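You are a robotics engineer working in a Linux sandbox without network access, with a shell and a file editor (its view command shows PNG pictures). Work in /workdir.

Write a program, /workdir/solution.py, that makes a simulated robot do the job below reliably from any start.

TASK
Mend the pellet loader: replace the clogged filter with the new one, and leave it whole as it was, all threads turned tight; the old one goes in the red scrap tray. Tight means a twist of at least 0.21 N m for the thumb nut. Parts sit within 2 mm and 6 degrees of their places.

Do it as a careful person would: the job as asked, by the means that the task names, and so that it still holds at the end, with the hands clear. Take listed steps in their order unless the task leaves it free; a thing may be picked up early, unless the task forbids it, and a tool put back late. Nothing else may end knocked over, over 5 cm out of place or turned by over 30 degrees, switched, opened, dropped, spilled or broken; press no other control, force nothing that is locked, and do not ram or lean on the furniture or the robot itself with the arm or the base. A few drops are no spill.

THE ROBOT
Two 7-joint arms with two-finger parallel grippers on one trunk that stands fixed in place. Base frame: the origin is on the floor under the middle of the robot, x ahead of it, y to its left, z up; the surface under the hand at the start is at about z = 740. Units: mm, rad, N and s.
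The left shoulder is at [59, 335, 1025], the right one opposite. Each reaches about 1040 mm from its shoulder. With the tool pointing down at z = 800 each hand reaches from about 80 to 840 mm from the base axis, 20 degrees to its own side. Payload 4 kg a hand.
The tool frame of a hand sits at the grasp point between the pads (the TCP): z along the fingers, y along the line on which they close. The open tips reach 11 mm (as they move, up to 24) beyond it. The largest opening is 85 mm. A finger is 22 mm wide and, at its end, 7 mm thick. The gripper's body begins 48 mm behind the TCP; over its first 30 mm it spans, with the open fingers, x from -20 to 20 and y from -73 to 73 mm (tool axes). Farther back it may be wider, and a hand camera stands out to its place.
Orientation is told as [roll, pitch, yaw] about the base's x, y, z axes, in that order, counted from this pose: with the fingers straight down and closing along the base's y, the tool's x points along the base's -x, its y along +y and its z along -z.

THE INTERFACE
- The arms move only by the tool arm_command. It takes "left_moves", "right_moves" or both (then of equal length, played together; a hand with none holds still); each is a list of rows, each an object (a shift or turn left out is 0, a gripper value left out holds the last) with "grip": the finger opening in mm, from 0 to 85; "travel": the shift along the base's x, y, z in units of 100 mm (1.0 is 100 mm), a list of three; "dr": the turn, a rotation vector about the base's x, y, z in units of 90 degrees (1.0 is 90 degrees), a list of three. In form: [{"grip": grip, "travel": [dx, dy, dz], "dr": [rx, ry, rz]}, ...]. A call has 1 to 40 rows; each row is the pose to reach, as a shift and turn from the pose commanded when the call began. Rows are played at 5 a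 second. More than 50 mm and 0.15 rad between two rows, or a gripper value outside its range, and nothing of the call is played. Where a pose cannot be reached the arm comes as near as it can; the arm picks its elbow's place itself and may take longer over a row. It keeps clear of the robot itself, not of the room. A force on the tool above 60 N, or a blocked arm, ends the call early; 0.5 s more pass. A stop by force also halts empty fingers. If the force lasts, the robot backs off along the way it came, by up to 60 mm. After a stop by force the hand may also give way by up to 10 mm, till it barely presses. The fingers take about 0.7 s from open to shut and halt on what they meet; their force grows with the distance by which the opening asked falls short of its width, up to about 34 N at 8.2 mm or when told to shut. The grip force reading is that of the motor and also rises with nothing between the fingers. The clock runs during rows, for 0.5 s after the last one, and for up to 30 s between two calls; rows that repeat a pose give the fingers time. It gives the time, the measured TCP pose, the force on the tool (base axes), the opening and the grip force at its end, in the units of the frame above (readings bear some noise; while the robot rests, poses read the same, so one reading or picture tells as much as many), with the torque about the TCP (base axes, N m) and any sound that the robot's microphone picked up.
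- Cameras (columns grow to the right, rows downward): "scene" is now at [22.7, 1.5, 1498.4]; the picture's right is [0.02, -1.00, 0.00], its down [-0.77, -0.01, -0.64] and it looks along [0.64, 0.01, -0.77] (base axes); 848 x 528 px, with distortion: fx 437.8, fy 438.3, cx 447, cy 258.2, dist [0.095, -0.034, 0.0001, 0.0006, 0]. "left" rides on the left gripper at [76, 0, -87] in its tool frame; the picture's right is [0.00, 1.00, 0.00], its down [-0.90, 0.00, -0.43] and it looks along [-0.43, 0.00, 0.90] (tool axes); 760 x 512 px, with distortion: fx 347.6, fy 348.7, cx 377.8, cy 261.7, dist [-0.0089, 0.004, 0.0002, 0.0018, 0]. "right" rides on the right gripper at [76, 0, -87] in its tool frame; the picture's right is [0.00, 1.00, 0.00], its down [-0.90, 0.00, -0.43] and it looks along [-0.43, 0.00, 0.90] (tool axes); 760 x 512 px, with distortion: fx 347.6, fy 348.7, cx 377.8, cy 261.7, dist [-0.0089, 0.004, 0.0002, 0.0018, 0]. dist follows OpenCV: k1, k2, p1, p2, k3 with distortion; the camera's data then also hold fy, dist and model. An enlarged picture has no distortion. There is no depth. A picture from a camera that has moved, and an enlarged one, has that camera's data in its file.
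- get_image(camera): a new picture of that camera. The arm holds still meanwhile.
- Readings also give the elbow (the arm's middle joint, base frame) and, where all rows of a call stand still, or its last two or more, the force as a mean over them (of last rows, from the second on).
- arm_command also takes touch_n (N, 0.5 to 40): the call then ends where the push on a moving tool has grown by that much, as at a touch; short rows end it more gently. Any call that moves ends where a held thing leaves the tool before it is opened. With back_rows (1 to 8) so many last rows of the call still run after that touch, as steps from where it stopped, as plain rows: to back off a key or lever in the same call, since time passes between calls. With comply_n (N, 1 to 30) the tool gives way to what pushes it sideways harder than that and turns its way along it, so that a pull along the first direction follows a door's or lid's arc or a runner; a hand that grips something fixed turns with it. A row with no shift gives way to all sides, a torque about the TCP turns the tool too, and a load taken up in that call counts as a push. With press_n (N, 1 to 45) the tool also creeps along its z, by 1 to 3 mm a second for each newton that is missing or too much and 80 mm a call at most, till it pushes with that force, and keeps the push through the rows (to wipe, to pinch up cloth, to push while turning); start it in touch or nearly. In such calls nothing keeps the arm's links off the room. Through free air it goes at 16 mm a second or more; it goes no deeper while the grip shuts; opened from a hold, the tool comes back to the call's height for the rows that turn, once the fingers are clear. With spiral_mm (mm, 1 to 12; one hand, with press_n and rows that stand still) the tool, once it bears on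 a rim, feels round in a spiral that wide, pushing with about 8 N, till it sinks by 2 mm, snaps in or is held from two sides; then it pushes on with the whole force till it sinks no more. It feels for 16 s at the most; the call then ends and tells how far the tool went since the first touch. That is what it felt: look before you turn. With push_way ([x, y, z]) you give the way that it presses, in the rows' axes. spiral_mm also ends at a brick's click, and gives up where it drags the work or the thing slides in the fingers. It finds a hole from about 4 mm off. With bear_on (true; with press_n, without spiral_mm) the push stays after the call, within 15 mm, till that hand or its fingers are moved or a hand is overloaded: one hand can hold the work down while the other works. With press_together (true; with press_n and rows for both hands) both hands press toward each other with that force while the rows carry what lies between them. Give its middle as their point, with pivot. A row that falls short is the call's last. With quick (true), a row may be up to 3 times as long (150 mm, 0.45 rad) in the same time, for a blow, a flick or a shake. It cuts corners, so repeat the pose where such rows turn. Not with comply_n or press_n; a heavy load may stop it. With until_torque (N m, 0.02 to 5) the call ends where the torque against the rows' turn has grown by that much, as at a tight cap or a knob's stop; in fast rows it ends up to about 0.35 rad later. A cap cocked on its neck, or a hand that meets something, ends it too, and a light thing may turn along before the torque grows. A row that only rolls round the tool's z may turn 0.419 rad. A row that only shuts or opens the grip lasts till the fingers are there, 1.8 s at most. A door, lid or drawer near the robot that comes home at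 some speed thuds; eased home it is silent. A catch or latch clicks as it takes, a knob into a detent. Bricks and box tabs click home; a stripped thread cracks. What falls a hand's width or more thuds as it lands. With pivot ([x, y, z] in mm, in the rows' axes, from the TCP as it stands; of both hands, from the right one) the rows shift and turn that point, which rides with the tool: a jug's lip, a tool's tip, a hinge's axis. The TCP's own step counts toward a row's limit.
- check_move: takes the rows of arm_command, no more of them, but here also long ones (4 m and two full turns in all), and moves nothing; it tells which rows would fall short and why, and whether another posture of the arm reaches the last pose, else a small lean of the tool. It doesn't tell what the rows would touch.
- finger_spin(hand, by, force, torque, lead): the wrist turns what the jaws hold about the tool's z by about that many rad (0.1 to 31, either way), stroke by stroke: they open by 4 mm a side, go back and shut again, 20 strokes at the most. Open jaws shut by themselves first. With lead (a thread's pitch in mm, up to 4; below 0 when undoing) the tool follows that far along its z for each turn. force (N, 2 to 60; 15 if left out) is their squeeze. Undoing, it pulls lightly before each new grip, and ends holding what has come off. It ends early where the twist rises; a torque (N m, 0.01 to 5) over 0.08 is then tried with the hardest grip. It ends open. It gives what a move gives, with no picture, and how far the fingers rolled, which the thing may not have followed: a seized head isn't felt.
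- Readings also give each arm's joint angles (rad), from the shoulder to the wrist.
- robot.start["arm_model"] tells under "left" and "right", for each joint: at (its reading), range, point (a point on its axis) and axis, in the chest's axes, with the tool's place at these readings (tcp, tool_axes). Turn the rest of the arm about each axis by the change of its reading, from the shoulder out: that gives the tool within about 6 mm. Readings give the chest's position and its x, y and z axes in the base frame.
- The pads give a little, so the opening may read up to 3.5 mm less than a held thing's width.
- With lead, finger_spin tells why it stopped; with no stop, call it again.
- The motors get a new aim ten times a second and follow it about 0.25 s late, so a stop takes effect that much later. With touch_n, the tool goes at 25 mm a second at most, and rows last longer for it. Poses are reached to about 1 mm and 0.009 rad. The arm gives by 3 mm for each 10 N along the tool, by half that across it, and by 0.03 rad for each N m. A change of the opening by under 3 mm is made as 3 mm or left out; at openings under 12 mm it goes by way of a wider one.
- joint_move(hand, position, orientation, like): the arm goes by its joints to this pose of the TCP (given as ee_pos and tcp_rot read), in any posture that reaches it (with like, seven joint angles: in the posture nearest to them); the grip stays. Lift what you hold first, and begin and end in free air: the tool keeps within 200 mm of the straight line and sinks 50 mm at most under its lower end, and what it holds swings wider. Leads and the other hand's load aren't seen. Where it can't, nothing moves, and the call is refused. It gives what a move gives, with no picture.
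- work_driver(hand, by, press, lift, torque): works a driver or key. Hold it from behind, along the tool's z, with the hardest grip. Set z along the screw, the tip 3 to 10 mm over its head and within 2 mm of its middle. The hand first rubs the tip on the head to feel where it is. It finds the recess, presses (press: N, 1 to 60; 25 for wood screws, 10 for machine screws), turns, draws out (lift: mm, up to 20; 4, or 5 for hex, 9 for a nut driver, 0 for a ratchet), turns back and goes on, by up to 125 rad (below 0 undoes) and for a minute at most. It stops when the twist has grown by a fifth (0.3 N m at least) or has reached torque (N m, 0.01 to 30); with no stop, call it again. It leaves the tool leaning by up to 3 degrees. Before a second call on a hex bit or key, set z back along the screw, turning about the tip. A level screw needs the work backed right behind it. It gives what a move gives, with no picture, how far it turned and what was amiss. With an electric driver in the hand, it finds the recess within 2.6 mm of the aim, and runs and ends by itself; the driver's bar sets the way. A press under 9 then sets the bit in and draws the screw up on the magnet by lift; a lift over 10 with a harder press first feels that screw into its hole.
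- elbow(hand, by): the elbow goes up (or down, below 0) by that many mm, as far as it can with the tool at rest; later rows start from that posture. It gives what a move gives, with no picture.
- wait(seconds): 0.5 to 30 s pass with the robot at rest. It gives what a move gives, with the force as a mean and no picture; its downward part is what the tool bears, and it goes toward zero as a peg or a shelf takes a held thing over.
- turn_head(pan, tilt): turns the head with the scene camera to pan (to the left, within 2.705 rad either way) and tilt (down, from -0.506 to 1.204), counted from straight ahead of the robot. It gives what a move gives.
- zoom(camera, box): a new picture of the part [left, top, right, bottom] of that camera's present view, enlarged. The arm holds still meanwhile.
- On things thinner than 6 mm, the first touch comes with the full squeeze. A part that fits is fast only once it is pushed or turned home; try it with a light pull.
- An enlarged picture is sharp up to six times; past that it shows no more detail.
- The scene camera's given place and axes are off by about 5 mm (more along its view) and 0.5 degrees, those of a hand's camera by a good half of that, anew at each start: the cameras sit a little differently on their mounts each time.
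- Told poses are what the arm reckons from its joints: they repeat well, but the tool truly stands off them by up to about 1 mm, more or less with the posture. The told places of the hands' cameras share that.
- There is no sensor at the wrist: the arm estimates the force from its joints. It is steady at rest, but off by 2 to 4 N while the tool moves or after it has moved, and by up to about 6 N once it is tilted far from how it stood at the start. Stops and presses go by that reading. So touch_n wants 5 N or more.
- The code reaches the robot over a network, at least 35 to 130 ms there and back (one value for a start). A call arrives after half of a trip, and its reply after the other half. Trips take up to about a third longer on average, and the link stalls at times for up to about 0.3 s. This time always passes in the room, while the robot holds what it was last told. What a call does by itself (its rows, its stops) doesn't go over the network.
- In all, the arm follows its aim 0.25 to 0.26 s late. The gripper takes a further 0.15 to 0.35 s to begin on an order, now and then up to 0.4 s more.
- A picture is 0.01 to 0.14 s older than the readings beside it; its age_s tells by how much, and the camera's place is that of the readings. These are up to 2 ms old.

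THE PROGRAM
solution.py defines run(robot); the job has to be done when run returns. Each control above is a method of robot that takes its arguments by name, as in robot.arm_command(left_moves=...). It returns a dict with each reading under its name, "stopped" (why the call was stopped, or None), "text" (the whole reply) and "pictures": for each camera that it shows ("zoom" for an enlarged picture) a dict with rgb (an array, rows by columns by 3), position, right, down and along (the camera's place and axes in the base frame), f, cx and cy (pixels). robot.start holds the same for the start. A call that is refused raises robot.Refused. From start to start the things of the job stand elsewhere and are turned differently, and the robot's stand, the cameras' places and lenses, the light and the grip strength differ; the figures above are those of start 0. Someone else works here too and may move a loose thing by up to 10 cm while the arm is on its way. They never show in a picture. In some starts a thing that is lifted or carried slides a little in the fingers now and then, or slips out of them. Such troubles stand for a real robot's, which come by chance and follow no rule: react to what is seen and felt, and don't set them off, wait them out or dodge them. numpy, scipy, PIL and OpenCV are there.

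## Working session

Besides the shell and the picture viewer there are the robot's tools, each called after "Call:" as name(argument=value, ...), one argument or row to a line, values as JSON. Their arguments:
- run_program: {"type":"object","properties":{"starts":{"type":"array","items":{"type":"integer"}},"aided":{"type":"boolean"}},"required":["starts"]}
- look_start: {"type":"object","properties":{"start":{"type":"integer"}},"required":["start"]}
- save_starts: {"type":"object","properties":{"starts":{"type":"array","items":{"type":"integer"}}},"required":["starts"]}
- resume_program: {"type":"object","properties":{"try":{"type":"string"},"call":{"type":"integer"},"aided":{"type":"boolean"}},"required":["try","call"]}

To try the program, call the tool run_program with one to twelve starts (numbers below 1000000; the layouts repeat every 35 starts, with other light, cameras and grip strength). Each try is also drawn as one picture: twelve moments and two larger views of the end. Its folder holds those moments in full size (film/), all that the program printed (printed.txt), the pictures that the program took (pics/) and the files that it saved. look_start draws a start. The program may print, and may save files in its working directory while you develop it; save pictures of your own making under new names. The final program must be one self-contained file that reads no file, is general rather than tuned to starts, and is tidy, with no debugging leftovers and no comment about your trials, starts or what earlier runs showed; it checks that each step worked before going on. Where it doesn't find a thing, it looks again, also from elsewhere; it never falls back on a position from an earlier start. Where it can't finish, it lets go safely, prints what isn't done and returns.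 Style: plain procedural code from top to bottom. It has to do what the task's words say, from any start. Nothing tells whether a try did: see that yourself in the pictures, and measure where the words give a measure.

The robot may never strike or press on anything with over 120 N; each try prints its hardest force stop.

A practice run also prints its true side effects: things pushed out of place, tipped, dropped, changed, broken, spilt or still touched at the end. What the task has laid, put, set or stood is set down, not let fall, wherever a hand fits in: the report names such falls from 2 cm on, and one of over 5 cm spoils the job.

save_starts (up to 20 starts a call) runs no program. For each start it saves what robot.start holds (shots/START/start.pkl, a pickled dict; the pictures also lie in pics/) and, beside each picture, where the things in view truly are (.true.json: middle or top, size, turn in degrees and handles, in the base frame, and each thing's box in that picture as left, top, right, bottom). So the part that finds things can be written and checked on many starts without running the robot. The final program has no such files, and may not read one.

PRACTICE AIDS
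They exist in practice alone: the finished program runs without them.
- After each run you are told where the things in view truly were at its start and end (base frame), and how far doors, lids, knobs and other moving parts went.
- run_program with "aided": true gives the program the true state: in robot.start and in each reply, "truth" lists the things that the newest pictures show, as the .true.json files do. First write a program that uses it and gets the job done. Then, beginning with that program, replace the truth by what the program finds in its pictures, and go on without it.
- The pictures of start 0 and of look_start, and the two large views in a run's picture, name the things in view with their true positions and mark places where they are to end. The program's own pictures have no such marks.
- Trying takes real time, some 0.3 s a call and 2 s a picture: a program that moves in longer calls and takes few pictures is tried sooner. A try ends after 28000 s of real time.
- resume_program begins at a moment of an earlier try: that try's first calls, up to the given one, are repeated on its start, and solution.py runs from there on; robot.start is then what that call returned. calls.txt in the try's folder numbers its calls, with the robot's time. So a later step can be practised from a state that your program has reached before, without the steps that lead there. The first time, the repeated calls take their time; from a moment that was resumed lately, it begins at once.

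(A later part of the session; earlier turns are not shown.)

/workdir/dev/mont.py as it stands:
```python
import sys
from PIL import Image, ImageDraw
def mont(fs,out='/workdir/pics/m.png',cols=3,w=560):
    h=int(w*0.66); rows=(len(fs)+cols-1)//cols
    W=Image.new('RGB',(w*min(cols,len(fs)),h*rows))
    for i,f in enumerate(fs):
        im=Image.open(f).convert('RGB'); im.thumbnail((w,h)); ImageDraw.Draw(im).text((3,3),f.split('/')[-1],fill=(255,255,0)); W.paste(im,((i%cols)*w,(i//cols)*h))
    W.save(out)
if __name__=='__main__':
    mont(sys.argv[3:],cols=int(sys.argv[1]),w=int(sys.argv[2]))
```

```bash
cd /workdir; cut -c1-700 runs/009_start0/printed.txt | sed 's/ q \[[^]]*\]//' | head -70
```

```text
grip t 234.0 p [739.4, 149.3, 850.4] rot [0.004, -0.005, 2.093] F [-4.3, 0.2, 1.4] T [-0.14, -0.28, 0.0] w 30.1 ff 34.1 stop 
break t 234.8 p [739.3, 149.3, 850.5] rot [0.004, -0.005, 2.135] F [-7.1, 1.7, 1.8] T [-0.18, -0.48, -0.06] w 30.1 ff 33.9 stop 
break t 235.6 p [739.3, 149.3, 850.5] rot [0.003, -0.005, 2.169] F [-6.6, 1.4, 2.6] T [-0.16, -0.34, -0.02] w 30.1 ff 34.0 stop 
break t 236.4 p [739.3, 149.3, 850.5] rot [0.004, -0.005, 2.21] F [-5.3, 0.3, 1.7] T [-0.04, -0.29, 0.01] w 30.1 ff 34.0 stop 
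break t 237.2 p [739.2, 149.2, 850.5] rot [0.002, -0.006, 2.25] F [-4.1, 0.4, 1.8] T [-0.07, -0.13, 0.01] w 30.1 ff 33.8 stop 
break t 237.9 p [739.2, 149.2, 850.5] rot [0.002, -0.007, 2.29] F [-5.6, -0.3, 1.0] T [0.03, -0.37, 0.03] w 30.1 ff 34.1 stop 
break t 238.7 p [739.2, 149.2, 850.5] rot [0.002, -0.007, 2.333] F [-5.5, -1.3, 0.3] T [0.09, -0.38, 0.04] w 30.1 ff 34.0 stop 
open t 242.0 p [738.9, 148.8, 850.6] rot [0.001, -0.003, 2.888] F [-2.5, 0.2, -0.9] T [0.08, -0.35, 0.1] w 36.5 ff 0.1 stop 
{'name': 'thumb nut', 'centre': [740.0, 150.0, 834.0], 'size': [30.0, 30.0, 18.0], 'yaw': -44.0, 'tilt': 0, 'foot_top_z': [825.0, 843.0]}
roll 1 1.0 t 244.5 p [740.5, 150.2, 850.1] rot [0.002, -0.002, 2.897] F [-2.0, -0.1, -2.3] T [-0.02, -0.39, 0.06] w 36.5 ff 0.1 stop 
[740.0, 150.0, 834.0] 0.0
roll 1 2.0 t 247.0 p [740.3, 150.3, 850.3] rot [0.002, -0.002, 2.897] F [-3.2, -1.3, -1.6] T [0.24, -0.44, 0.1] w 36.5 ff 0.1 stop 
[740.0, 150.0, 834.0] 62.0
roll 2 1.5 t 251.1 p [740.7, 150.3, 850.0] rot [0.002, -0.002, 2.897] F [-0.5, 0.1, -1.7] T [-0.03, -0.02, 0.02] w 36.5 ff 0.0 stop 
[740.0, 150.0, 835.0] 131.0
roll 2 1.5 t 255.2 p [740.4, 150.0, 849.8] rot [0.002, -0.002, 2.897] F [-1.8, 0.4, -2.0] T [-0.05, -0.28, 0.1] w 36.5 ff 0.1 stop 
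[740.0, 150.0, 835.0] -151.0
turn t 262.4 p [739.4, 147.1, 852.1] rot [-0.002, -0.007, -1.793] F [-1.1, -3.7, -1.0] T [-0.03, 0.09, 0.07] w 28.8 ff 33.5 stop 
pull t 263.2 p [739.5, 147.2, 852.1] rot [-0.003, -0.007, -1.791] F [0.3, -4.2, -6.4] T [-0.09, -0.03, 0.08] w 28.8 ff 33.9 stop 
[740.0, 150.0, 836.0] 33.0
turn t 271.6 p [739.7, 148.3, 852.3] rot [0.001, -0.004, -0.056] F [1.5, -4.2, -0.7] T [-0.02, -0.6, 0.07] w 29.4 ff 33.8 stop 
pull t 272.4 p [739.7, 148.3, 852.3] rot [0.001, -0.004, -0.056] F [2.0, -4.2, -5.9] T [-0.09, -0.65, 0.02] w 29.4 ff 33.4 stop 
[740.0, 150.0, 836.0] 33.0
turn t 277.6 p [739.7, 148.3, 852.4] rot [0.002, -0.004, -0.053] F [-3.4, 0.4, -0.6] T [-0.07, -0.54, 0.01] w 29.4 ff 33.4 stop 
pull t 278.4 p [739.7, 148.3, 852.4] rot [0.002, -0.005, -0.061] F [1.2, 0.1, -6.9] T [-0.18, -0.56, 0.0] w 29.4 ff 33.7 stop 
[740.0, 150.0, 836.0] 33.0
turn t 283.7 p [738.6, 148.3, 852.6] rot [0.002, -0.007, -0.049] F [-1.8, -1.0, -0.2] T [-0.16, -0.4, -0.05] w 29.4 ff 33.7 stop 
pull t 284.5 p [738.6, 148.3, 852.6] rot [0.003, -0.005, -0.049] F [-0.9, -1.8, -5.2] T [-0.12, -0.52, -0.05] w 29.4 ff 33.5 stop 
[740.0, 150.0, 836.0] 34.0
turn t 289.4 p [737.8, 148.5, 852.4] rot [0.0, -0.012, -0.035] F [-2.9, -3.5, -0.8] T [0.25, -0.61, 0.15] w 29.4 ff 33.3 stop 
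pull t 290.2 p [737.8, 148.5, 852.4] rot [0.0, -0.012, -0.035] F [1.5, -4.7, -6.6] T [0.25, -0.7, 0.15] w 29.4 ff 33.0 stop 
[740.0, 150.0, 836.0] 34.0
turn t 295.3 p [736.9, 148.4, 852.0] rot [-0.002, -0.014, -0.023] F [-1.7, -3.9, -0.1] T [0.29, -0.44, 0.08] w 29.4 ff 33.9 stop 
pull t 296.1 p [736.9, 148.4, 852.0] rot [-0.002, -0.014, -0.023] F [3.5, -5.9, -6.8] T [0.26, -0.48, 0.11] w 29.4 ff 33.9 stop 
[740.0, 150.0, 836.0] 34.0
turn t 301.3 p [736.1, 148.5, 852.3] rot [-0.007, -0.016, -0.011] F [3.1, -5.0, -1.0] T [0.21, -0.2, 0.13] w 29.4 ff 33.5 stop 
pull t 302.1 p [736.1, 148.5, 852.3] rot [-0.007, -0.016, -0.011] F [4.2, -5.4, -7.3] T [0.24, -0.31, 0.13] w 29.4 ff 33.8 stop 
[740.0, 150.0, 836.0] 35.0
turn t 307.4 p [736.1, 148.5, 852.4] rot [-0.005, -0.016, -0.011] F [-1.4, -2.0, -1.4] T [0.33, -0.26, 0.12] w 29.4 ff 34.6 stop 
pull t 308.2 p [736.1, 148.5, 852.4] rot [-0.005, -0.017, -0.017] F [3.4, -1.5, -7.6] T [0.29, -0.26, 0.12] w 29.4 ff 33.5 stop 
[740.0, 150.0, 836.0] 34.0
turn t 313.3 p [735.7, 148.5, 852.3] rot [-0.007, -0.019, -0.01] F [2.6, -3.2, -0.8] T [0.12, -0.24, 0.15] w 29.4 ff 33.4 stop 
pull t 314.1 p [735.7, 148.5, 852.3] rot [-0.007, -0.017, -0.011] F [3.7, -3.6, -7.1] T [0.24, -0.35, 0.1] w 29.4 ff 33.9 stop 
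[740.0, 150.0, 836.0] 35.0
turn t 319.3 p [735.7, 148.5, 852.4] rot [-0.007, -0.019, -0.009] F [1.8, -2.1, -0.8] T [0.25, -0.31, 0.13] w 29.4 ff 33.6 stop 
pull t 320.0 p [735.7, 148.5, 852.4] rot [-0.007, -0.019, -0.009] F [2.8, -2.0, -6.9] T [0.2, -0.45, 0.15] w 29.4 ff 33.7 stop 
[740.0, 150.0, 836.0] 35.0
turn t 325.0 p [734.6, 148.3, 852.5] rot [-0.009, -0.021, 0.01] F [2.5, -3.5, -0.4] T [0.21, -0.28, 0.08] w 29.4 ff 33.6 stop 
pull t 325.8 p [734.6, 148.3, 852.5] rot [-0.009, -0.023, 0.01] F [3.5, -3.9, -7.0] T [0.23, -0.44, 0.12] w 29.4 ff 33.5 stop 
[740.0, 150.0, 836.0] 36.0
turn t 331.4 p [734.6, 148.2, 852.6] rot [-0.007, -0.023, 0.012] F [-1.6, -1.5, -1.4] T [0.27, -0.28, 0.11] w 29.4 ff 34.1 stop 
pull t 332.1 p [734.6, 148.3, 852.6] rot [-0.007, -0.024, 0.005] F [1.4, -1.3, -3.0] T [0.3, -0.3, 0.17] w 29.4 ff 33.8 stop 
[740.0, 150.0, 836.0] 35.0
lid t 351.9 p [658.9, 149.1, 889.7] rot [-0.002, -0.002, -3.14] F [-2.8, -3.1, 0.2] T [0.08, -0.67, 0.12] w 33.9 ff 33.9 stop 
lid up t 353.6 p [662.3, 149.7, 896.4] rot [0.0, -0.004, -3.14] F [9.2, -5.2, -19.1] T [0.01, -0.6, -0.01] w 33.9 ff 34.5 stop 
lid up t 355.3 p [658.1, 149.3, 899.9] rot [-0.028, -0.065, -3.138] F [-1.3, -1.0, -4.2] T [-0.24, -0.51, 0.21] w 33.9 ff 33.4 stop stopped in row 3 (left hand): the arm was blocked; the commanded pose 
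lid down t 366.5 p [697.0, 391.0, 785.9] rot [0.185, -0.093, 3.11] F [-3.9, 0.3, -0.7] T [-0.04, -0.57, 0.23] w 0.0 ff 27.0 stop 
[{'name': 'new filter', 'centre': [484.0, 52.0, 776.0], 'size': [56.0, 56.0, 72.0], 'yaw': 12.0, 'tilt': 0, 'foot_top_z': [740.0, 812.0]}, {'name': 'housing lid', 'centre': [673.0, 149.0, 851.0], 'size': [174.0, 162.0, 63.0], 'yaw': -90.0, 'tilt': 0, 'foot_top_z': [820.0, 883.0]}, {'name': 'thumb nut', 'centre': [740.0, 150.0, 835.0], 'size': [30.0, 30.0, 18.0], 'yaw': -16.0, 'tilt': 0, 'foot_top_z': [826.0, 844.0]}, {'name': 'thumb nut', 'centre': [559.0, 352.0, 749.0], 'size': [30.0, 30.0, 18.0], 'yaw': 123.0, 'tilt': 0, 'foot_top_z': [740.0, 758.0]}, {'name': 'thumb nut', 'centre': [500.0, 353.0, 749.0], 'size': [30.0, 30.0, 18.0], 'yaw': 122.0, 'tilt': 0, 'foot_top_z': [740.0, 758.0]}, {
cap t 375.3 p [658.8, 156.0, 876.5] rot [0.018, -0.002, -3.124] F [-6.7, 2.2, 2.5] T [0.06, -0.5, 0.05] w 61.4 ff 20.1 stop 
cap up t 377.2 p [659.0, 155.8, 875.3] rot [0.047, 0.004, -3.124] F [-20.8, 12.3, 30.5] T [-0.9, -0.3, -0.02] w 62.4 ff 19.3 stop 
cap down t 386.1 p [480.1, 259.9, 764.9] rot [0.002, 0.0, -3.142] F [-2.2, -0.1, 0.7] T [0.02, -0.23, 0.03] w 0.0 ff 27.2 stop 
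[{'name': 'new filter', 'centre': [484.0, 52.0, 776.0], 'size': [56.0, 56.0, 72.0], 'yaw': 12.0, 'tilt': 0, 'foot_top_z': [740.0, 812.0]}, {'name': 'housing lid', 'centre': [673.0, 150.0, 851.0], 'size': [174.0, 162.0, 63.0], 'yaw': -90.0, 'tilt': 0, 'foot_top_z': [820.0, 883.0]}, {'name': 'thumb nut', 'centre': [740.0, 150.0, 835.0], 'size': [30.0, 30.0, 18.0], 'yaw': -16.0, 'tilt': 0, 'foot_top_z': [826.0, 844.0]}, {'name': 'thumb nut', 'centre': [559.0, 352.0, 749.0], 'size': [30.0, 30.0, 18.0], 'yaw': 123.0, 'tilt': 0, 'foot_top_z': [740.0, 758.0]}, {'name': 'thumb nut', 'centre': [500.0, 353.0, 749.0], 'size': [30.0, 30.0, 18.0], 'yaw': 122.0, 'tilt': 0, 'foot_top_z': [740.0, 758.0]}, {
Traceback (most recent call last):
  File "solution.py", line 105, in run
    old=[t for t in T if np.linalg.norm(np.array(t.get('centre',[0,0]))[:2]-c)<5]; old=max(old,key=lambda t:t['foot_top_z'][1]); top=old['foot_top_z'][1]
                                                                                       ~~~^^^^^^^^^^^^^^^^^^^^^^^^^^^^^^^^^^^^^
```

```bash
cd /workdir
cat > dev/lib1.py <<'E'
import numpy as np, cv2, pickle, time
from scipy.spatial.transform import Rotation as Rot
np.set_printoptions(precision=3, suppress=True, linewidth=160)
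R0=np.diag([-1.,1,-1])
G={}
def aim(hd,tilt=0): return Rot.from_euler('yz',[tilt,hd+np.pi]).as_matrix()@R0
def note(r):
    if 'left_ee_pos' in r: G['r']=r
    return r
def pose(h):
    r=G['r']; return np.array(r[h+'_ee_pos'],float), Rot.from_euler('xyz',r[h+'_tcp_rot']).as_matrix()@R0
def tcp(s):
    R=aim(s[3],s[4]); return s[:3]-23.7*R[:,2],R
def meas(h,near=0):
    p,R=pose(h); hd=np.arctan2(R[0,1],-R[1,1]); hd+=2*np.pi*np.round((near-hd)/2/np.pi)
    return np.array([*(p+23.7*R[:,2]),hd,np.arcsin(R[2,0])])
def sync(h):
    G['cmd'][h]=pose(h); G['s'][h]=meas(h,G['s'][h][3])
def init(robot):
    G['robot']=robot; note(robot.start if 'left_ee_pos' in robot.start else robot.wait(seconds=0.5)); G['cmd']={}; G['s']={}
    for h in('left','right'):
        q=G['r'][h+'_joint angles']; G['s'][h]=np.array([0,0,0,-q[6]-q[0]-q[2]*np.cos(q[1]),0]); sync(h)
def show(h,tag=''):
    r=G['r']; print(tag,'t',r['clock'],'m',np.round(meas(h,G['s'][h][3]),2),'c',np.round(G['s'][h],2),'F',r[h+'_contact_force'],'T',r[h+'_ft_torque'],'w',r[h+'_grip_width'],'ff',r[h+'_finger_force'],(r['stopped'] or '')[:90],[x for x in extra(r) if not x.startswith('stopped')] or '')
def extra(r): return [l for l in r['text'].split('\n') if not l.startswith(('left','right','chest','head','clock','truth'))]
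def play(h,way,**kw):
    p0,Rc=G['cmd'][h]; rows=[]; prev=np.zeros(3)
    for s,g in way:
        p,R=tcp(s); w=Rot.from_matrix(R@Rc.T).as_rotvec(); n=np.linalg.norm(w)
        if n>1e-6: w=min([w+k*2*np.pi*w/n for k in(-1,0,1)],key=lambda v:np.linalg.norm(v-prev))
        prev=w; x={'travel':list((p-p0)/100),'dr':list(w/(np.pi/2))}
        if g is not None: x['grip']=float(g)
        rows.append(x)
    r=note(G['robot'].arm_command(**{h+'_moves':rows},**kw))
    a,b=G['s'][h],np.array(way[-1][0],float)
    if r['stopped'] or 'press_n' in kw:
        m=meas(h,(a[3]+b[3])/2); W=np.array([1,1,1,100,100.]); d=(b-a)*W
        if r['stopped'] and 'line' in r['stopped'] and d@d>1: G['s'][h]=a+(b-a)*(((m-a)*W)@d)/(d@d); G['cmd'][h]=tcp(G['s'][h])
        else: G['s'][h]=m; sync(h)
    else: G['s'][h]=b; G['cmd'][h]=tcp(b)
    return r
def line(a,b,step=40,turn=.14):
    n=max(1,int(np.ceil(max(np.linalg.norm((b-a)[:3])/step,np.linalg.norm((b-a)[3:])/turn))))
    return [a+(b-a)*k/n for k in range(1,n+1)]
def go(h,xy=None,z=None,hd=None,tilt=None,grip=None,step=40,turn=.14,hold=0,**kw):
    a=G['s'][h]; b=a.copy()
    if xy is not None: b[:2]=xy
    for i,v in((2,z),(3,hd),(4,tilt)):
        if v is not None: b[i]=v
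    way=[(s,grip) for s in line(a,b,step,turn)+[b]*hold]
    for i in range(0,len(way),40):
        r=play(h,way[i:i+40],**kw)
        if r['stopped']: break
    return r
def pic(c): return G['robot'].get_image(camera=c)
def zoomat(c,P,half):
    cam=G['robot'].get_image(camera=c)['pictures'][c]
    d=np.array(P)-cam['position']; z=d@cam['along']
    u=cam['cx']+cam['f']*(d@cam['right'])/z; v=cam['cy']+cam['f']*(d@cam['down'])/z; s=half*cam['f']/z
    H,W=cam['rgb'].shape[:2]
    return G['robot'].zoom(camera=c,box=[int(max(0,u-s*W/H)),int(max(0,v-s)),int(min(W,u+s*W/H)),int(min(H,v+s))])
def truth(name=None,cam='scene'):
    T=pic(cam)['truth']; return [t for t in T if name is None or name in t['name']]
def brief(T): return [(t['name'],t.get('centre'),t['size'],t['yaw'],t.get('tilt'),t.get('foot_top_z')) for t in T if 'tray' not in t['name'] and 'leaf' not in t['name']]
def jmove(h,s,like):
    s=np.array(s,float); p,R=tcp(s)
    r=note(G['robot'].joint_move(hand=h,position=list(p),orientation=list(Rot.from_matrix(R@R0.T).as_euler('xyz')),like=like)); G['cmd'][h]=(p,R); G['s'][h]=s; return r
E
cat > dev/e3.py <<'E'
def far(): return max(truth('nut'),key=lambda t:t['centre'][0])
def run(robot):
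    init(robot); h='left'; show(h)
    c=np.array([660.,150]); xy=c+[80,0]; mid=-0.25
    go(h,[600,300],940,mid,0,grip=42)
    go(h,xy,900,mid-.8); go(h,z=827,step=20); go(h,grip=0); show(h,'grip')
    go(h,hd=mid); go(h,grip=35); show(h,'open'); print(far())
    s0=G['s'][h].copy(); R=aim(mid)
    for dwell,inter,ncyc,L in ((1,4,2,9),(1,7,2,10),(2,4,2,9),(2,7,2,9)):
        way=[]; s=2.5+inter
        for k in range(ncyc):
            for a,b in((L,s),(-L,s),(-L,-s),(L,-s)):
                way+=[(s0+[*(R[:,0]*a+R[:,1]*b),0,0],None)]*dwell
        way+=[(s0,None)]
        play(h,way); show(h,'roll %s %s'%(dwell,inter)); f=far(); print(f['centre'],f['yaw'])
    for k in range(9):
        z=far()['foot_top_z'][0]+2
        go(h,grip=40); go(h,z=z,hd=mid-2.4,turn=.4); go(h,grip=0); z0=meas(h)[2]
        go(h,z=z+1+(4 if z>831 else 0),hd=mid+2.4,turn=.4); show(h,'turn'); f=far(); print(f['centre'],f['yaw'])
        if meas(h)[2]-z0>3: break
        go(h,z=z+1)
    go(h,z=z+15,step=3); show(h,'off')
    if meas(h)[2]<z+10: return
    go(h,z=900); go(h,[560,410],hd=mid); go(h,z=748); go(h,z=738,step=3); show(h,'nut down'); go(h,grip=45); go(h,z=930)
    go(h,c-[50,0],930,0,grip=50); zoomat(h,[*c,850],100)
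    go(h,c);go(h,z=867,step=20); go(h,grip=0); show(h,'lid'); pic(h)
    go(h,z=885,step=4); show(h,'lid up')
    if meas(h)[2]<878: return
    go(h,z=950,step=20); show(h,'lid up'); robot.wait(seconds=1); zoomat('scene',[*c,860],130)
    go(h,[700,400]); go(h,z=810); go(h,z=770,step=3,touch_n=7); show(h,'lid down'); go(h,grip=50); go(h,z=930)
    go(h,c-[50,0],910,grip=50); T=pic(h)['truth']; print(brief(T)); zoomat(h,[*c,820],100)
    cap=[t for t in T if np.linalg.norm(np.array(t.get('centre',[0,0]))[:2]-c)<5]; cap=max(cap,key=lambda t:t['foot_top_z'][1]); top=cap['foot_top_z'][1]
    go(h,c,grip=40);go(h,z=top-12,step=20); go(h,grip=0); show(h,'cap'); pic(h)
    for k in range(4): go(h,z=top-12+4*(k+1)); show(h,'cap up')
    go(h,z=910,step=20); zoomat('scene',[*c,880],100)
    go(h,[480,260]); go(h,z=775); go(h,z=740,step=3,touch_n=6); show(h,'cap down'); go(h,grip=50); go(h,z=930)
    go(h,c-[50,0],910,grip=70); T=pic(h)['truth']; print(brief(T)); zoomat(h,[*c,820],100)
    old=[t for t in T if np.linalg.norm(np.array(t.get('centre',[0,0]))[:2]-c)<5]; old=max(old,key=lambda t:t['foot_top_z'][1]); top=old['foot_top_z'][1]
    go(h,c);go(h,z=top-22,step=10); go(h,grip=0); show(h,'old'); pic(h)
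    for k in range(5): go(h,z=top-22+4*(k+1)); show(h,'old up')
    go(h,z=910,step=20); zoomat('scene',[*c,860],130)
    go(h,[480,160]); go(h,z=805); go(h,z=775,step=3,touch_n=6); show(h,'old down'); go(h,grip=75); go(h,z=930)
    go(h,c-[60,0],880,grip=70); T=pic(h)['truth']; print(brief(T)); zoomat(h,[*c,780],80)
    go(h,[520,330],980,0); print(brief(pic(h)['truth'])); pic('scene')
E
cat dev/lib1.py dev/e3.py > solution.py
```

```text
(no output)
```

Call:
resume_program(
  try="007_start0",
  call=60,
  aided=true,
)

```text
start 0: the program ran to its end; ended at 413 s after 128 calls; force stops 0; side effects: none; picture: runs/010_start0/film.png
truly, at the start (base frame, mm): new filter middle [484.0, 52.0, 776.0], turned 12.0 degrees; housing lid middle [673.0, 150.0, 851.0], turned -90.0 degrees; thumb nut middle [740.0, 150.0, 834.0], turned -90.0 degrees; thumb nut middle [620.0, 219.0, 834.0], turned -90.0 degrees; thumb nut middle [620.0, 81.0, 834.0], turned -90.0 degrees; red scrap tray top [700.0, -180.0, 744.0], turned -90.0 degrees
truly, at the end (base frame, mm): new filter middle [484.0, 52.0, 776.0], turned 12.0 degrees; filter cover middle [481.0, 261.0, 755.0], turned -90.0 degrees; housing lid middle [712.0, 401.0, 771.0], turned -90.0 degrees; thumb nut middle [560.0, 410.0, 749.0], turned 34.0 degrees; thumb nut middle [559.0, 352.0, 749.0], turned 123.0 degrees; thumb nut middle [500.0, 353.0, 749.0], turned 122.0 degrees; clogged filter middle [479.0, 161.0, 776.0], turned -95.0 degrees; red scrap tray top [700.0, -180.0, 744.0], turned -90.0 degrees; scrap tray middle [700.0, -180.0, 757.0], turned -90.0 degrees
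0, 18.0], 123.0, 0, [740.0, 758.0]), ('thumb nut', [500.0, 353.0, 749.0], [30.0, 30.0, 18.0], 122.0, 0, [740.0, 758.0]), ('clogged filter', [660.0, 151.0, 790.0], [56.0, 56.0, 72.0], -90.0, 0, [754.0, 826.0])]
old t 393.9 m [660.85 149.35 804.1    0.    -0.  ] c [660. 150. 804.   0.   0.] F [-2.7, -0.4, -2.2] T [0.02, -0.4, 0.1] w 56.0 ff 33.7  
old up t 394.8 m [660.75 149.35 807.5    0.    -0.  ] c [660. 150. 808.   0.   0.] F [-2.4, -1.0, -2.5] T [0.16, -0.33, 0.09] w 56.0 ff 33.3  
old up t 396.4 m [659.9  149.33 812.1    0.     0.  ] c [660. 150. 812.   0.   0.] F [-1.8, -1.2, -0.1] T [0.14, -0.29, 0.05] w 56.0 ff 33.6  
old up t 397.1 m [660.05 149.55 816.4    0.01  -0.  ] c [660. 150. 816.   0.   0.] F [-2.9, 0.1, -0.3] T [-0.02, -0.45, 0.02] w 56.0 ff 33.6  
old up t 397.9 m [659.95 149.45 820.1    0.01  -0.  ] c [660. 150. 820.   0.   0.] F [-2.6, 1.0, -1.3] T [-0.11, -0.4, 0.02] w 56.0 ff 33.0  
old up t 398.7 m [659.85 149.35 824.4    0.01  -0.  ] c [660. 150. 824.   0.   0.] F [-2.2, 0.7, -1.7] T [-0.08, -0.33, 0.01] w 56.0 ff 33.5  
old down t 405.5 m [479.85 160.05 790.5    0.01  -0.  ] c [480.  160.  790.5   0.    0. ] F [-2.7, -0.5, -0.3] T [0.11, -0.35, 0.06] w 55.7 ff 32.7 stopped in row 7 (left hand): the force on the tool changed by as much as was asked; the c 
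[('new filter', [484.0, 52.0, 776.0], [56.0, 56.0, 72.0], 12.0, 0, [740.0, 812.0]), ('filter cover', [481.0, 261.0, 755.0], [56.0, 56.0, 30.0], -90.0, 0, [740.0, 769.0]), ('housing lid', [712.0, 401.0, 771.0], [174.0, 162.0, 63.0], -90.0, 0, [740.0, 803.0]), ('thumb nut', [560.0, 410.0, 749.0], [30.0, 30.0, 18.0], 34.0, 0, [740.0, 758.0]), ('thumb nut', [559.0, 352.0, 749.0], [30.0, 30.0, 18.0], 123.0, 0, [740.0, 758.0]), ('thumb nut', [500.0, 353.0, 749.0], [30.0, 30.0, 18.0], 122.0, 0, [740.0, 758.0]), ('clogged filter', [479.0, 161.0, 776.0], [56.0, 56.0, 72.0], -95.0, 0, [740.0, 812.0])]
[('new filter', [484.0, 52.0, 776.0], [56.0, 56.0, 72.0], 12.0, 0, [740.0, 812.0]), ('filter cover', [481.0, 261.0, 755.0], [56.0, 56.0, 30.0], -90.0, 0, [740.0, 769.0]), ('housing lid', [712.0, 401.0, 771.0], [174.0, 162.0, 63.0], -90.0, 0, [740.0, 803.0]), ('thumb nut', [560.0, 410.0, 749.0], [30.0, 30.0, 18.0], 34.0, 0, [740.0, 758.0]), ('thumb nut', [559.0, 352.0, 749.0], [30.0, 30.0, 18.0], 123.0, 0, [740.0, 758.0]), ('thumb nut', [500.0, 353.0, 749.0], [30.0, 30.0, 18.0], 122.0, 0, [740.0, 758.0]), ('clogged filter', [479.0, 161.0, 776.0], [56.0, 56.0, 72.0], -95.0, 0, [740.0, 812.0])]
```

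```bash
cd /workdir; cut -c1-600 runs/010_start0/printed.txt | tr -s ' '| head -52
```

```text
 t 227.1 m [500.12 351.18 907.1 -0.43 0.01] c [500.12 351.18 907.1 -0.43 0.01] F [-3.0, 0.6, -1.3] T [-0.12, -0.4, 0.05] w 43.5 ff 0.1 
grip t 233.4 m [739.58 149.01 826.5 -1.04 -0. ] c [740. 150. 827. -1.05 0. ] F [-3.4, -0.3, 0.7] T [-0.09, -0.21, 0.0] w 30.1 ff 33.8 
open t 236.4 m [740.38 149.73 826.7 -0.25 -0. ] c [740. 150. 827. -0.25 0. ] F [-2.6, -1.4, -0.1] T [0.2, -0.45, 0.1] w 35.5 ff 0.1 
{'name': 'thumb nut', 'centre': [740.0, 150.0, 834.0], 'size': [30.0, 30.0, 18.0], 'yaw': -44.0, 'tilt': 0, 'foot_top_z': [825.0, 843.0]}
roll 1 4 t 239.1 m [740.38 149.53 826.5 -0.25 -0. ] c [740. 150. 827. -0.25 0. ] F [-1.5, -1.1, -2.1] T [0.21, -0.26, 0.07] w 35.5 ff 0.2 
[740.0, 150.0, 834.0] 86.0
roll 1 7 t 241.8 m [740.49 150.53 826.5 -0.24 -0. ] c [740. 150. 827. -0.25 0. ] F [-2.1, 0.1, -1.1] T [0.04, -0.25, 0.01] w 35.5 ff 0.0 
[740.0, 150.0, 835.0] -74.0
roll 2 4 t 246.0 m [740.39 150.03 826.5 -0.24 -0. ] c [740. 150. 827. -0.25 0. ] F [-2.9, -0.5, -0.3] T [0.07, -0.43, 0.03] w 35.5 ff 0.1 
[740.0, 150.0, 836.0] 106.0
roll 2 7 t 250.2 m [739.89 150.33 825.7 -0.24 -0. ] c [740. 150. 827. -0.25 0. ] F [-2.4, 0.1, -1.6] T [-0.01, -0.29, 0.05] w 35.5 ff 0.0 
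[740.0, 150.0, 837.0] -38.0
turn t 261.1 m [740.13 148.09 831. 2.15 -0.01] c [740. 150. 831. 2.15 0. ] F [-1.4, -3.2, -0.3] T [-0.01, -0.4, 0.07] w 29.4 ff 33.9 
[740.0, 150.0, 838.0] -123.0
turn t 275.0 m [740.49 147.26 830.3 2.16 -0.01] c [740. 150. 831. 2.15 0. ] F [-1.0, -2.1, 0.0] T [-0.12, -0.27, 0.07] w 29.4 ff 33.8 
[740.0, 150.0, 838.0] 152.0
turn t 288.9 m [740.59 147.46 831.8 2.15 -0.01] c [740. 150. 832. 2.15 0. ] F [-1.7, -2.1, -0.5] T [-0.24, -0.36, -0.04] w 29.4 ff 33.6 
[740.0, 150.0, 839.0] 67.0
turn t 303.1 m [740.35 147.52 832.6 2.15 -0. ] c [740. 150. 837. 2.15 0. ] F [-0.8, -3.0, -6.6] T [-0.24, -0.34, 0.14] w 29.4 ff 33.7 
[740.0, 150.0, 840.0] -17.0
turn t 316.9 m [740.58 147.68 833.3 2.15 -0.01] c [740. 150. 838. 2.15 0. ] F [-2.2, -2.8, -7.2] T [-0.34, -0.36, -0.04] w 28.8 ff 33.4 
[740.0, 150.0, 841.0] -102.0
turn t 331.0 m [740.78 150.07 838.9 2.16 -0. ] c [740. 150. 839. 2.15 0. ] F [-0.6, -0.4, -0.2] T [0.12, -0.06, 0.05] w 29.1 ff 33.9 
[740.0, 152.0, 846.0] 172.0
off t 332.5 m [740.42 149.89 848.9 2.15 -0. ] c [740. 150. 849. 2.15 0. ] F [-0.9, 0.0, -1.1] T [0.03, -0.05, 0.01] w 29.1 ff 34.0 
nut down t 340.5 m [560.04 409.77 741.7 -0.25 -0. ] c [560. 410. 738. -0.25 0. ] F [-5.7, -0.7, 7.0] T [0.13, -0.4, 0.05] w 29.1 ff 34.1 
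lid t 352.0 m [660.21 149.45 866.6 0.01 -0. ] c [660. 150. 867. 0. 0.] F [-2.0, -0.1, 0.0] T [-0.29, -0.13, -0.05] w 33.9 ff 33.9 
lid up t 353.8 m [660.18 150. 885. 0.01 -0. ] c [660. 150. 885. 0. 0.] F [-2.7, -0.4, -4.9] T [0.16, -0.47, 0.03] w 33.9 ff 34.2 
lid up t 355.2 m [660.31 149.9 950.3 0.01 -0. ] c [660. 150. 950. 0. 0.] F [-1.5, 0.8, -4.5] T [-0.08, -0.26, -0.02] w 33.9 ff 33.8 
lid down t 363.3 m [700.73 399.6 786.9 0.01 -0. ] c [700. 400. 786.9 0. 0. ] F [-3.1, -0.3, -1.8] T [-0.03, -0.4, 0.01] w 33.9 ff 33.6 stopped in row 12 (left hand): the force on the tool changed by as much as was asked; the 
[('new filter', [484.0, 52.0, 776.0], [56.0, 56.0, 72.0], 12.0, 0, [740.0, 812.0]), ('filter cover', [660.0, 150.0, 833.0], [56.0, 56.0, 30.0], -90.0, 0, [818.0, 847.0]), ('housing lid', [712.0, 401.0, 771.0], [174.0, 162.0, 63.0], -90.0, 0, [740.0, 803.0]), ('thumb nut', [560.0, 410.0, 749.0], [30.0, 30.0, 18.0], 34.0, 0, [740.0, 758.0]), ('thumb nut', [559.0, 352.0, 749.0], [30.0, 30.0, 18.0], 123.0, 0, [740.0, 758.0]), ('thumb nut', [500.0, 353.0, 749.0], [30.0, 30.0, 18.0], 122.0, 0, [740.0, 758.0]), ('clogged filter', [660.0, 150.0, 790.0], [56.0, 56.0, 72.0], -90.0, 0, [754.0, 826.0])]
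cap t 372.2 m [659.48 149.6 835.3 0. -0. ] c [660. 150. 835. 0. 0.] F [-1.9, -0.2, -1.2] T [-0.04, -0.3, 0.03] w 22.1 ff 33.7 
cap up t 373.1 m [660.38 149.5 839.1 0. -0. ] c [660. 150. 839. 0. 0.] F [-1.7, -0.4, -1.9] T [-0.01, -0.16, 0.04] w 22.1 ff 33.8 
cap up t 373.9 m [660.28 149.8 842.9 0. -0. ] c [660. 150. 843. 0. 0.] F [-1.6, -0.1, -1.7] T [0.0, -0.2, 0.02] w 22.1 ff 33.5 
cap up t 374.7 m [660.28 149.7 846.8 0. -0. ] c [660. 150. 847. 0. 0.] F [-3.2, -0.3, -2.0] T [0.04, -0.46, 0.01] w 22.1 ff 33.2 
cap up t 375.4 m [660.28 149.7 850.8 0. -0. ] c [660. 150. 851. 0. 0.] F [-1.1, -0.8, -1.0] T [0.09, -0.22, -0.01] w 22.1 ff 34.5 
cap down t 383.1 m [480.95 259.75 757.3 0.01 -0. ] c [480. 260. 757.3 0. 0. ] F [-1.2, -0.7, -0.1] T [0.17, -0.12, 0.02] w 22.1 ff 33.3 stopped in row 8 (left hand): the force on the tool changed by as much as was asked; the c 
[('new filter', [484.0, 52.0, 776.0], [56.0, 56.0, 72.0], 12.0, 0, [740.0, 812.0]), ('filter cover', [481.0, 261.0, 755.0], [56.0, 56.0, 30.0], -90.0, 0, [740.0, 769.0]), ('housing lid', [712.0, 401.0, 771.0], [174.0, 162.0, 63.0], -90.0, 0, [740.0, 803.0]), ('thumb nut', [560.0, 410.0, 749.0], [30.0, 30.0, 18.0], 34.0, 0, [740.0, 758.0]), ('thumb nut', [559.0, 352.0, 749.0], [30.0, 30.0, 18.0], 123.0, 0, [740.0, 758.0]), ('thumb nut', [500.0, 353.0, 749.0], [30.0, 30.0, 18.0], 122.0, 0, [740.0, 758.0]), ('clogged filter', [660.0, 151.0, 790.0], [56.0, 56.0, 72.0], -90.0, 0, [754.0, 826.0])]
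old t 393.9 m [660.85 149.35 804.1 0. -0. ] c [660. 150. 804. 0. 0.] F [-2.7, -0.4, -2.2] T [0.02, -0.4, 0.1] w 56.0 ff 33.7 
old up t 394.8 m [660.75 149.35 807.5 0. -0. ] c [660. 150. 808. 0. 0.] F [-2.4, -1.0, -2.5] T [0.16, -0.33, 0.09] w 56.0 ff 33.3 
old up t 396.4 m [659.9 149.33 812.1 0. 0. ] c [660. 150. 812. 0. 0.] F [-1.8, -1.2, -0.1] T [0.14, -0.29, 0.05] w 56.0 ff 33.6 
old up t 397.1 m [660.05 149.55 816.4 0.01 -0. ] c [660. 150. 816. 0. 0.] F [-2.9, 0.1, -0.3] T [-0.02, -0.45, 0.02] w 56.0 ff 33.6 
old up t 397.9 m [659.95 149.45 820.1 0.01 -0. ] c [660. 150. 820. 0. 0.] F [-2.6, 1.0, -1.3] T [-0.11, -0.4, 0.02] w 56.0 ff 33.0 
old up t 398.7 m [659.85 149.35 824.4 0.01 -0. ] c [660. 150. 824. 0. 0.] F [-2.2, 0.7, -1.7] T [-0.08, -0.33, 0.01] w 56.0 ff 33.5 
old down t 405.5 m [479.85 160.05 790.5 0.01 -0. ] c [480. 160. 790.5 0. 0. ] F [-2.7, -0.5, -0.3] T [0.11, -0.35, 0.06] w 55.7 ff 32.7 stopped in row 7 (left hand): the force on the tool changed by as much as was asked; the c 
[('new filter', [484.0, 52.0, 776.0], [56.0, 56.0, 72.0], 12.0, 0, [740.0, 812.0]), ('filter cover', [481.0, 261.0, 755.0], [56.0, 56.0, 30.0], -90.0, 0, [740.0, 769.0]), ('housing lid', [712.0, 401.0, 771.0], [174.0, 162.0, 63.0], -90.0, 0, [740.0, 803.0]), ('thumb nut', [560.0, 410.0, 749.0], [30.0, 30.0, 18.0], 34.0, 0, [740.0, 758.0]), ('thumb nut', [559.0, 352.0, 749.0], [30.0, 30.0, 18.0], 123.0, 0, [740.0, 758.0]), ('thumb nut', [500.0, 353.0, 749.0], [30.0, 30.0, 18.0], 122.0, 0, [740.0, 758.0]), ('clogged filter', [479.0, 161.0, 776.0], [56.0, 56.0, 72.0], -95.0, 0, [740.0, 812.0])]
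[('new filter', [484.0, 52.0, 776.0], [56.0, 56.0, 72.0], 12.0, 0, [740.0, 812.0]), ('filter cover', [481.0, 261.0, 755.0], [56.0, 56.0, 30.0], -90.0, 0, [740.0, 769.0]), ('housing lid', [712.0, 401.0, 771.0], [174.0, 162.0, 63.0], -90.0, 0, [740.0, 803.0]), ('thumb nut', [560.0, 410.0, 749.0], [30.0, 30.0, 18.0], 34.0, 0, [740.0, 758.0]), ('thumb nut', [559.0, 352.0, 749.0], [30.0, 30.0, 18.0], 123.0, 0, [740.0, 758.0]), ('thumb nut', [500.0, 353.0, 749.0], [30.0, 30.0, 18.0], 122.0, 0, [740.0, 758.0]), ('clogged filter', [479.0, 161.0, 776.0], [56.0, 56.0, 72.0], -95.0, 0, [740.0, 812.0])]
```

```bash
cd /workdir; P=runs/010_start0/pics; ls $P/*zoom.png; python3 dev/mont.py 3 600 $(ls $P/*zoom.png | tail -7) $(ls $P/*left.png | tail -1) $(ls $P/*scene.png | tail -1)
```

```text
runs/010_start0/pics/153_zoom.png
runs/010_start0/pics/163_zoom.png
runs/010_start0/pics/172_zoom.png
runs/010_start0/pics/184_zoom.png
runs/010_start0/pics/193_zoom.png
runs/010_start0/pics/206_zoom.png
runs/010_start0/pics/215_zoom.png
```

View /workdir/pics/m.png

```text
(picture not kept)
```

```bash
cd /workdir; ls . dev runs
tail -3 runs/010_start0/calls.txt; head -2 runs/010_start0/calls.txt
```

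```text
.:
dev
pics
runs
shots
solution.py
start0
tab.py

dev:
e1.py
e2.py
e3.py
lib0.py
lib1.py
mont.py

runs:
002_start1
004_start1
005_start0
006_start0
007_start0
007_start28
008_start0
008_start1
008_start2
008_start3
008_start4
008_start5
009_start0
010_start0
186 412.4 s arm_command
187 412.5 s get_image
188 412.6 s get_image
1 7.4 s joint_move
2 16.3 s joint_move
```

```bash
cd /workdir; cat > dev/e4.py <<'E'
def side(z,half):
    h='left'; go(h,z=960); go(h,[560,120]); zoomat('right',[560,120,960+z],half)
def trial(h,c,top,seat,offs,tag):
    for o in offs:
        go(h,c+o[:2],top,hd=o[2]); go(h,z=seat-5,step=4,touch_n=10); show(h,tag+' %s'%(o,)); go(h,z=top,step=10)
def run(robot):
    init(robot); h='left'; c=np.array([660.,150])
    try: jmove('right',[540,-60,900,1.4,1.2],[-0.3,.8,0,1.9,1.3,1.3,0]); show('right')
    except robot.Refused as e: print(e)
    go(h,[484,52],900,0,0,grip=80); go(h,z=790,step=20); go(h,grip=0); side(-15,50)
    trial(h,c,880,804,[(6,0,0),(0,4,0),(-3,0,0),(2,0,0)],'filter')
    go(h,c,880); go(h,z=800,step=4,touch_n=10); show(h,'filter'); go(h,z=804); go(h,grip=70); go(h,z=900)
    go(h,[481,261],grip=45); go(h,z=756,step=20); go(h,grip=0); side(0,25)
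    trial(h,c,855,834,[(6,0,0),(0,4,0),(-3,0,0),(2,0,0)],'cover')
    go(h,c,855); go(h,z=830,step=4,touch_n=10); show(h,'cover'); go(h,z=834); go(h,grip=40); go(h,z=900)
    go(h,[700.3,400.5],grip=55); go(h,z=787,step=20); go(h,grip=0); go(h,z=850,step=20); side(-15,70)
    trial(h,c,910,867,[(4,0,0),(0,3,0),(-2,0,0),(0,0,.04),(0,0,.02)],'lid')
    go(h,c,910,0); go(h,z=863,step=4,touch_n=10); show(h,'lid'); go(h,z=867); go(h,grip=50); go(h,z=920)
    print(brief(truth()))
    go(h,[559,352],grip=45); go(h,z=742,step=20); go(h,grip=0); side(7,16)
    s=c+[-40,69.3]
    trial(h,s,848,834,[(4,0,0),(0,3,0),(-2,0,0),(1,0,0),(0,0,0)],'nut')
    jmove('right',[400,-400,980,0,0],[0,.3,0,1.5,0,1.3,0])
    def nut(): return [(t['centre'],t['yaw'],t['tilt']) for t in truth('nut') if np.linalg.norm(t['centre'][:2]-s)<30]
    go(h,s,848,2.3,turn=.4); go(h,z=830,step=3); show(h,'on'); print(nut())
    for k in range(3):
        go(h,hd=2.3-1.6*(k+1),turn=.4); show(h,'in'); print(nut())
    go(h,z=840); show(h,'pull'); go(h,z=833); go(h,grip=40); go(h,hd=2.3,turn=.4); go(h,grip=0); go(h,z=830,hd=-0.2,turn=.4); show(h,'in'); print(nut())
    go(h,z=828,grip=35); s0=G['s'][h].copy(); R=aim(s0[3])
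    for k in range(4):
        play(h,[(s0+[*(R[:,0]*a-R[:,1]*b),0,0],None) for a,b in((10,9.5),(-10,9.5),(-10,-9.5),(10,-9.5))*5]+[(s0,None)]); show(h,'roll'); print(nut())
    go(h,z=827,hd=2,grip=40,turn=.4); go(h,grip=0); show(h,'grip')
    go(h,hd=-2,turn=.1,until_torque=0.15); show(h,'tight'); print(nut())
    for k in range(25):
        go(h,hd=G['s'][h][3]-.05); show(h,'more'); print(nut())
    go(h,grip=45); show(h,'open'); go(h,z=900)
E
cat dev/lib1.py dev/e4.py > solution.py
```

```text
(no output)
```

Call:
resume_program(
  try="010_start0",
  call=188,
  aided=true,
)

```text
start 0: the program ran to its end; ended at 642 s after 182 calls; force stops 0; side effects: none; picture: runs/011_start0/film.png
truly, at the start (base frame, mm): new filter middle [484.0, 52.0, 776.0], turned 12.0 degrees; housing lid middle [673.0, 150.0, 851.0], turned -90.0 degrees; thumb nut middle [740.0, 150.0, 834.0], turned -90.0 degrees; thumb nut middle [620.0, 219.0, 834.0], turned -90.0 degrees; thumb nut middle [620.0, 81.0, 834.0], turned -90.0 degrees; red scrap tray top [700.0, -180.0, 744.0], turned -90.0 degrees
truly, at the end (base frame, mm): housing lid middle [674.0, 144.0, 851.0], turned -104.0 degrees; thumb nut middle [560.0, 410.0, 749.0], turned 33.0 degrees; thumb nut middle [630.0, 284.0, 749.0], turned 122.0 degrees; thumb nut middle [500.0, 353.0, 749.0], turned 122.0 degrees; clogged filter middle [480.0, 160.0, 776.0], turned -90.0 degrees; red scrap tray top [700.0, -180.0, 744.0], turned -90.0 degrees; loader leaflet middle [958.0, 273.0, 873.0], turned -93.0 degrees; scrap tray middle [700.0, -180.0, 757.0], turned -90.0 degrees
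12   0.01] F [-6.4, -1.9, 0.3] T [0.09, -0.2, 0.33] w 7.7 ff 34.6  
[]
more t 626.2 m [618.11 214.38 826.5    1.09   0.  ] c [620.33 214.86 826.5    1.07   0.01] F [-6.4, -1.2, 1.5] T [0.04, -0.25, 0.37] w 7.7 ff 33.8  
[]
more t 627.1 m [617.97 214.48 826.5    1.03   0.01] c [620.33 214.86 826.5    1.02   0.01] F [-7.9, -1.3, 1.2] T [0.1, -0.29, 0.39] w 7.7 ff 33.3  
[]
more t 628.0 m [618.11 214.5  826.7    0.98   0.  ] c [620.33 214.86 826.5    0.97   0.01] F [-9.3, -1.3, 2.9] T [0.03, -0.15, 0.39] w 7.7 ff 33.6  
[]
more t 628.9 m [617.83 214.46 826.7    0.94   0.01] c [620.33 214.86 826.5    0.92   0.01] F [-9.2, 0.3, 1.3] T [0.06, -0.15, 0.38] w 7.7 ff 33.8  
[]
more t 629.9 m [617.42 214.45 826.8    0.88   0.01] c [620.33 214.86 826.5    0.87   0.01] F [-9.9, -0.2, 1.0] T [0.07, -0.32, 0.35] w 7.7 ff 34.1  
[]
more t 630.8 m [617.24 214.54 826.8    0.83   0.  ] c [620.33 214.86 826.5    0.82   0.01] F [-10.9, -0.5, 2.8] T [0.21, -0.14, 0.31] w 7.0 ff 33.9  
[]
more t 631.7 m [617.05 214.62 826.8    0.79   0.01] c [620.33 214.86 826.5    0.77   0.01] F [-11.4, -2.1, 1.9] T [0.4, -0.33, 0.36] w 7.0 ff 33.5  
[]
more t 632.6 m [616.84 214.74 826.8    0.74   0.  ] c [620.33 214.86 826.5    0.72   0.01] F [-10.5, -2.1, 1.9] T [0.29, -0.2, 0.36] w 7.0 ff 33.4  
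[]
more t 633.5 m [616.66 215.12 826.6    0.69   0.  ] c [620.33 214.86 826.5    0.67   0.01] F [-10.7, -0.6, 3.1] T [0.2, -0.19, 0.32] w 7.7 ff 33.8  
[]
more t 634.4 m [616.65 215.48 826.6    0.64   0.  ] c [620.33 214.86 826.5    0.62   0.01] F [-11.2, -0.1, 1.7] T [0.15, -0.31, 0.35] w 7.7 ff 34.1  
[]
more t 635.3 m [616.52 215.49 826.8    0.59  -0.  ] c [620.33 214.86 826.5    0.57   0.01] F [-10.9, 1.1, 1.6] T [0.25, -0.2, 0.27] w 7.7 ff 33.8  
[]
more t 636.1 m [616.55 215.74 826.8    0.54   0.  ] c [620.33 214.86 826.5    0.52   0.01] F [-10.3, 0.2, 1.9] T [0.19, -0.18, 0.35] w 7.7 ff 33.6  
[]
more t 637.0 m [616.56 215.97 826.8    0.49  -0.  ] c [620.33 214.86 826.5    0.47   0.01] F [-10.3, 0.8, 2.1] T [0.19, -0.21, 0.35] w 7.7 ff 33.4  
[]
more t 637.9 m [616.73 216.36 826.5    0.43  -0.  ] c [620.33 214.86 826.5    0.42   0.01] F [-11.1, 0.7, 2.5] T [0.17, -0.36, 0.33] w 7.7 ff 34.1  
[]
more t 638.8 m [616.85 216.49 826.5    0.38  -0.  ] c [620.33 214.86 826.5    0.37   0.01] F [-11.3, 0.8, 1.8] T [0.35, -0.37, 0.21] w 7.7 ff 33.6  
[]
open t 640.7 m [616.75 216.59 826.5    0.38  -0.  ] c [620.33 214.86 826.5    0.37   0.01] F [-3.3, -1.0, -0.2] T [0.19, -0.49, 0.05] w 45.1 ff 0.1
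```

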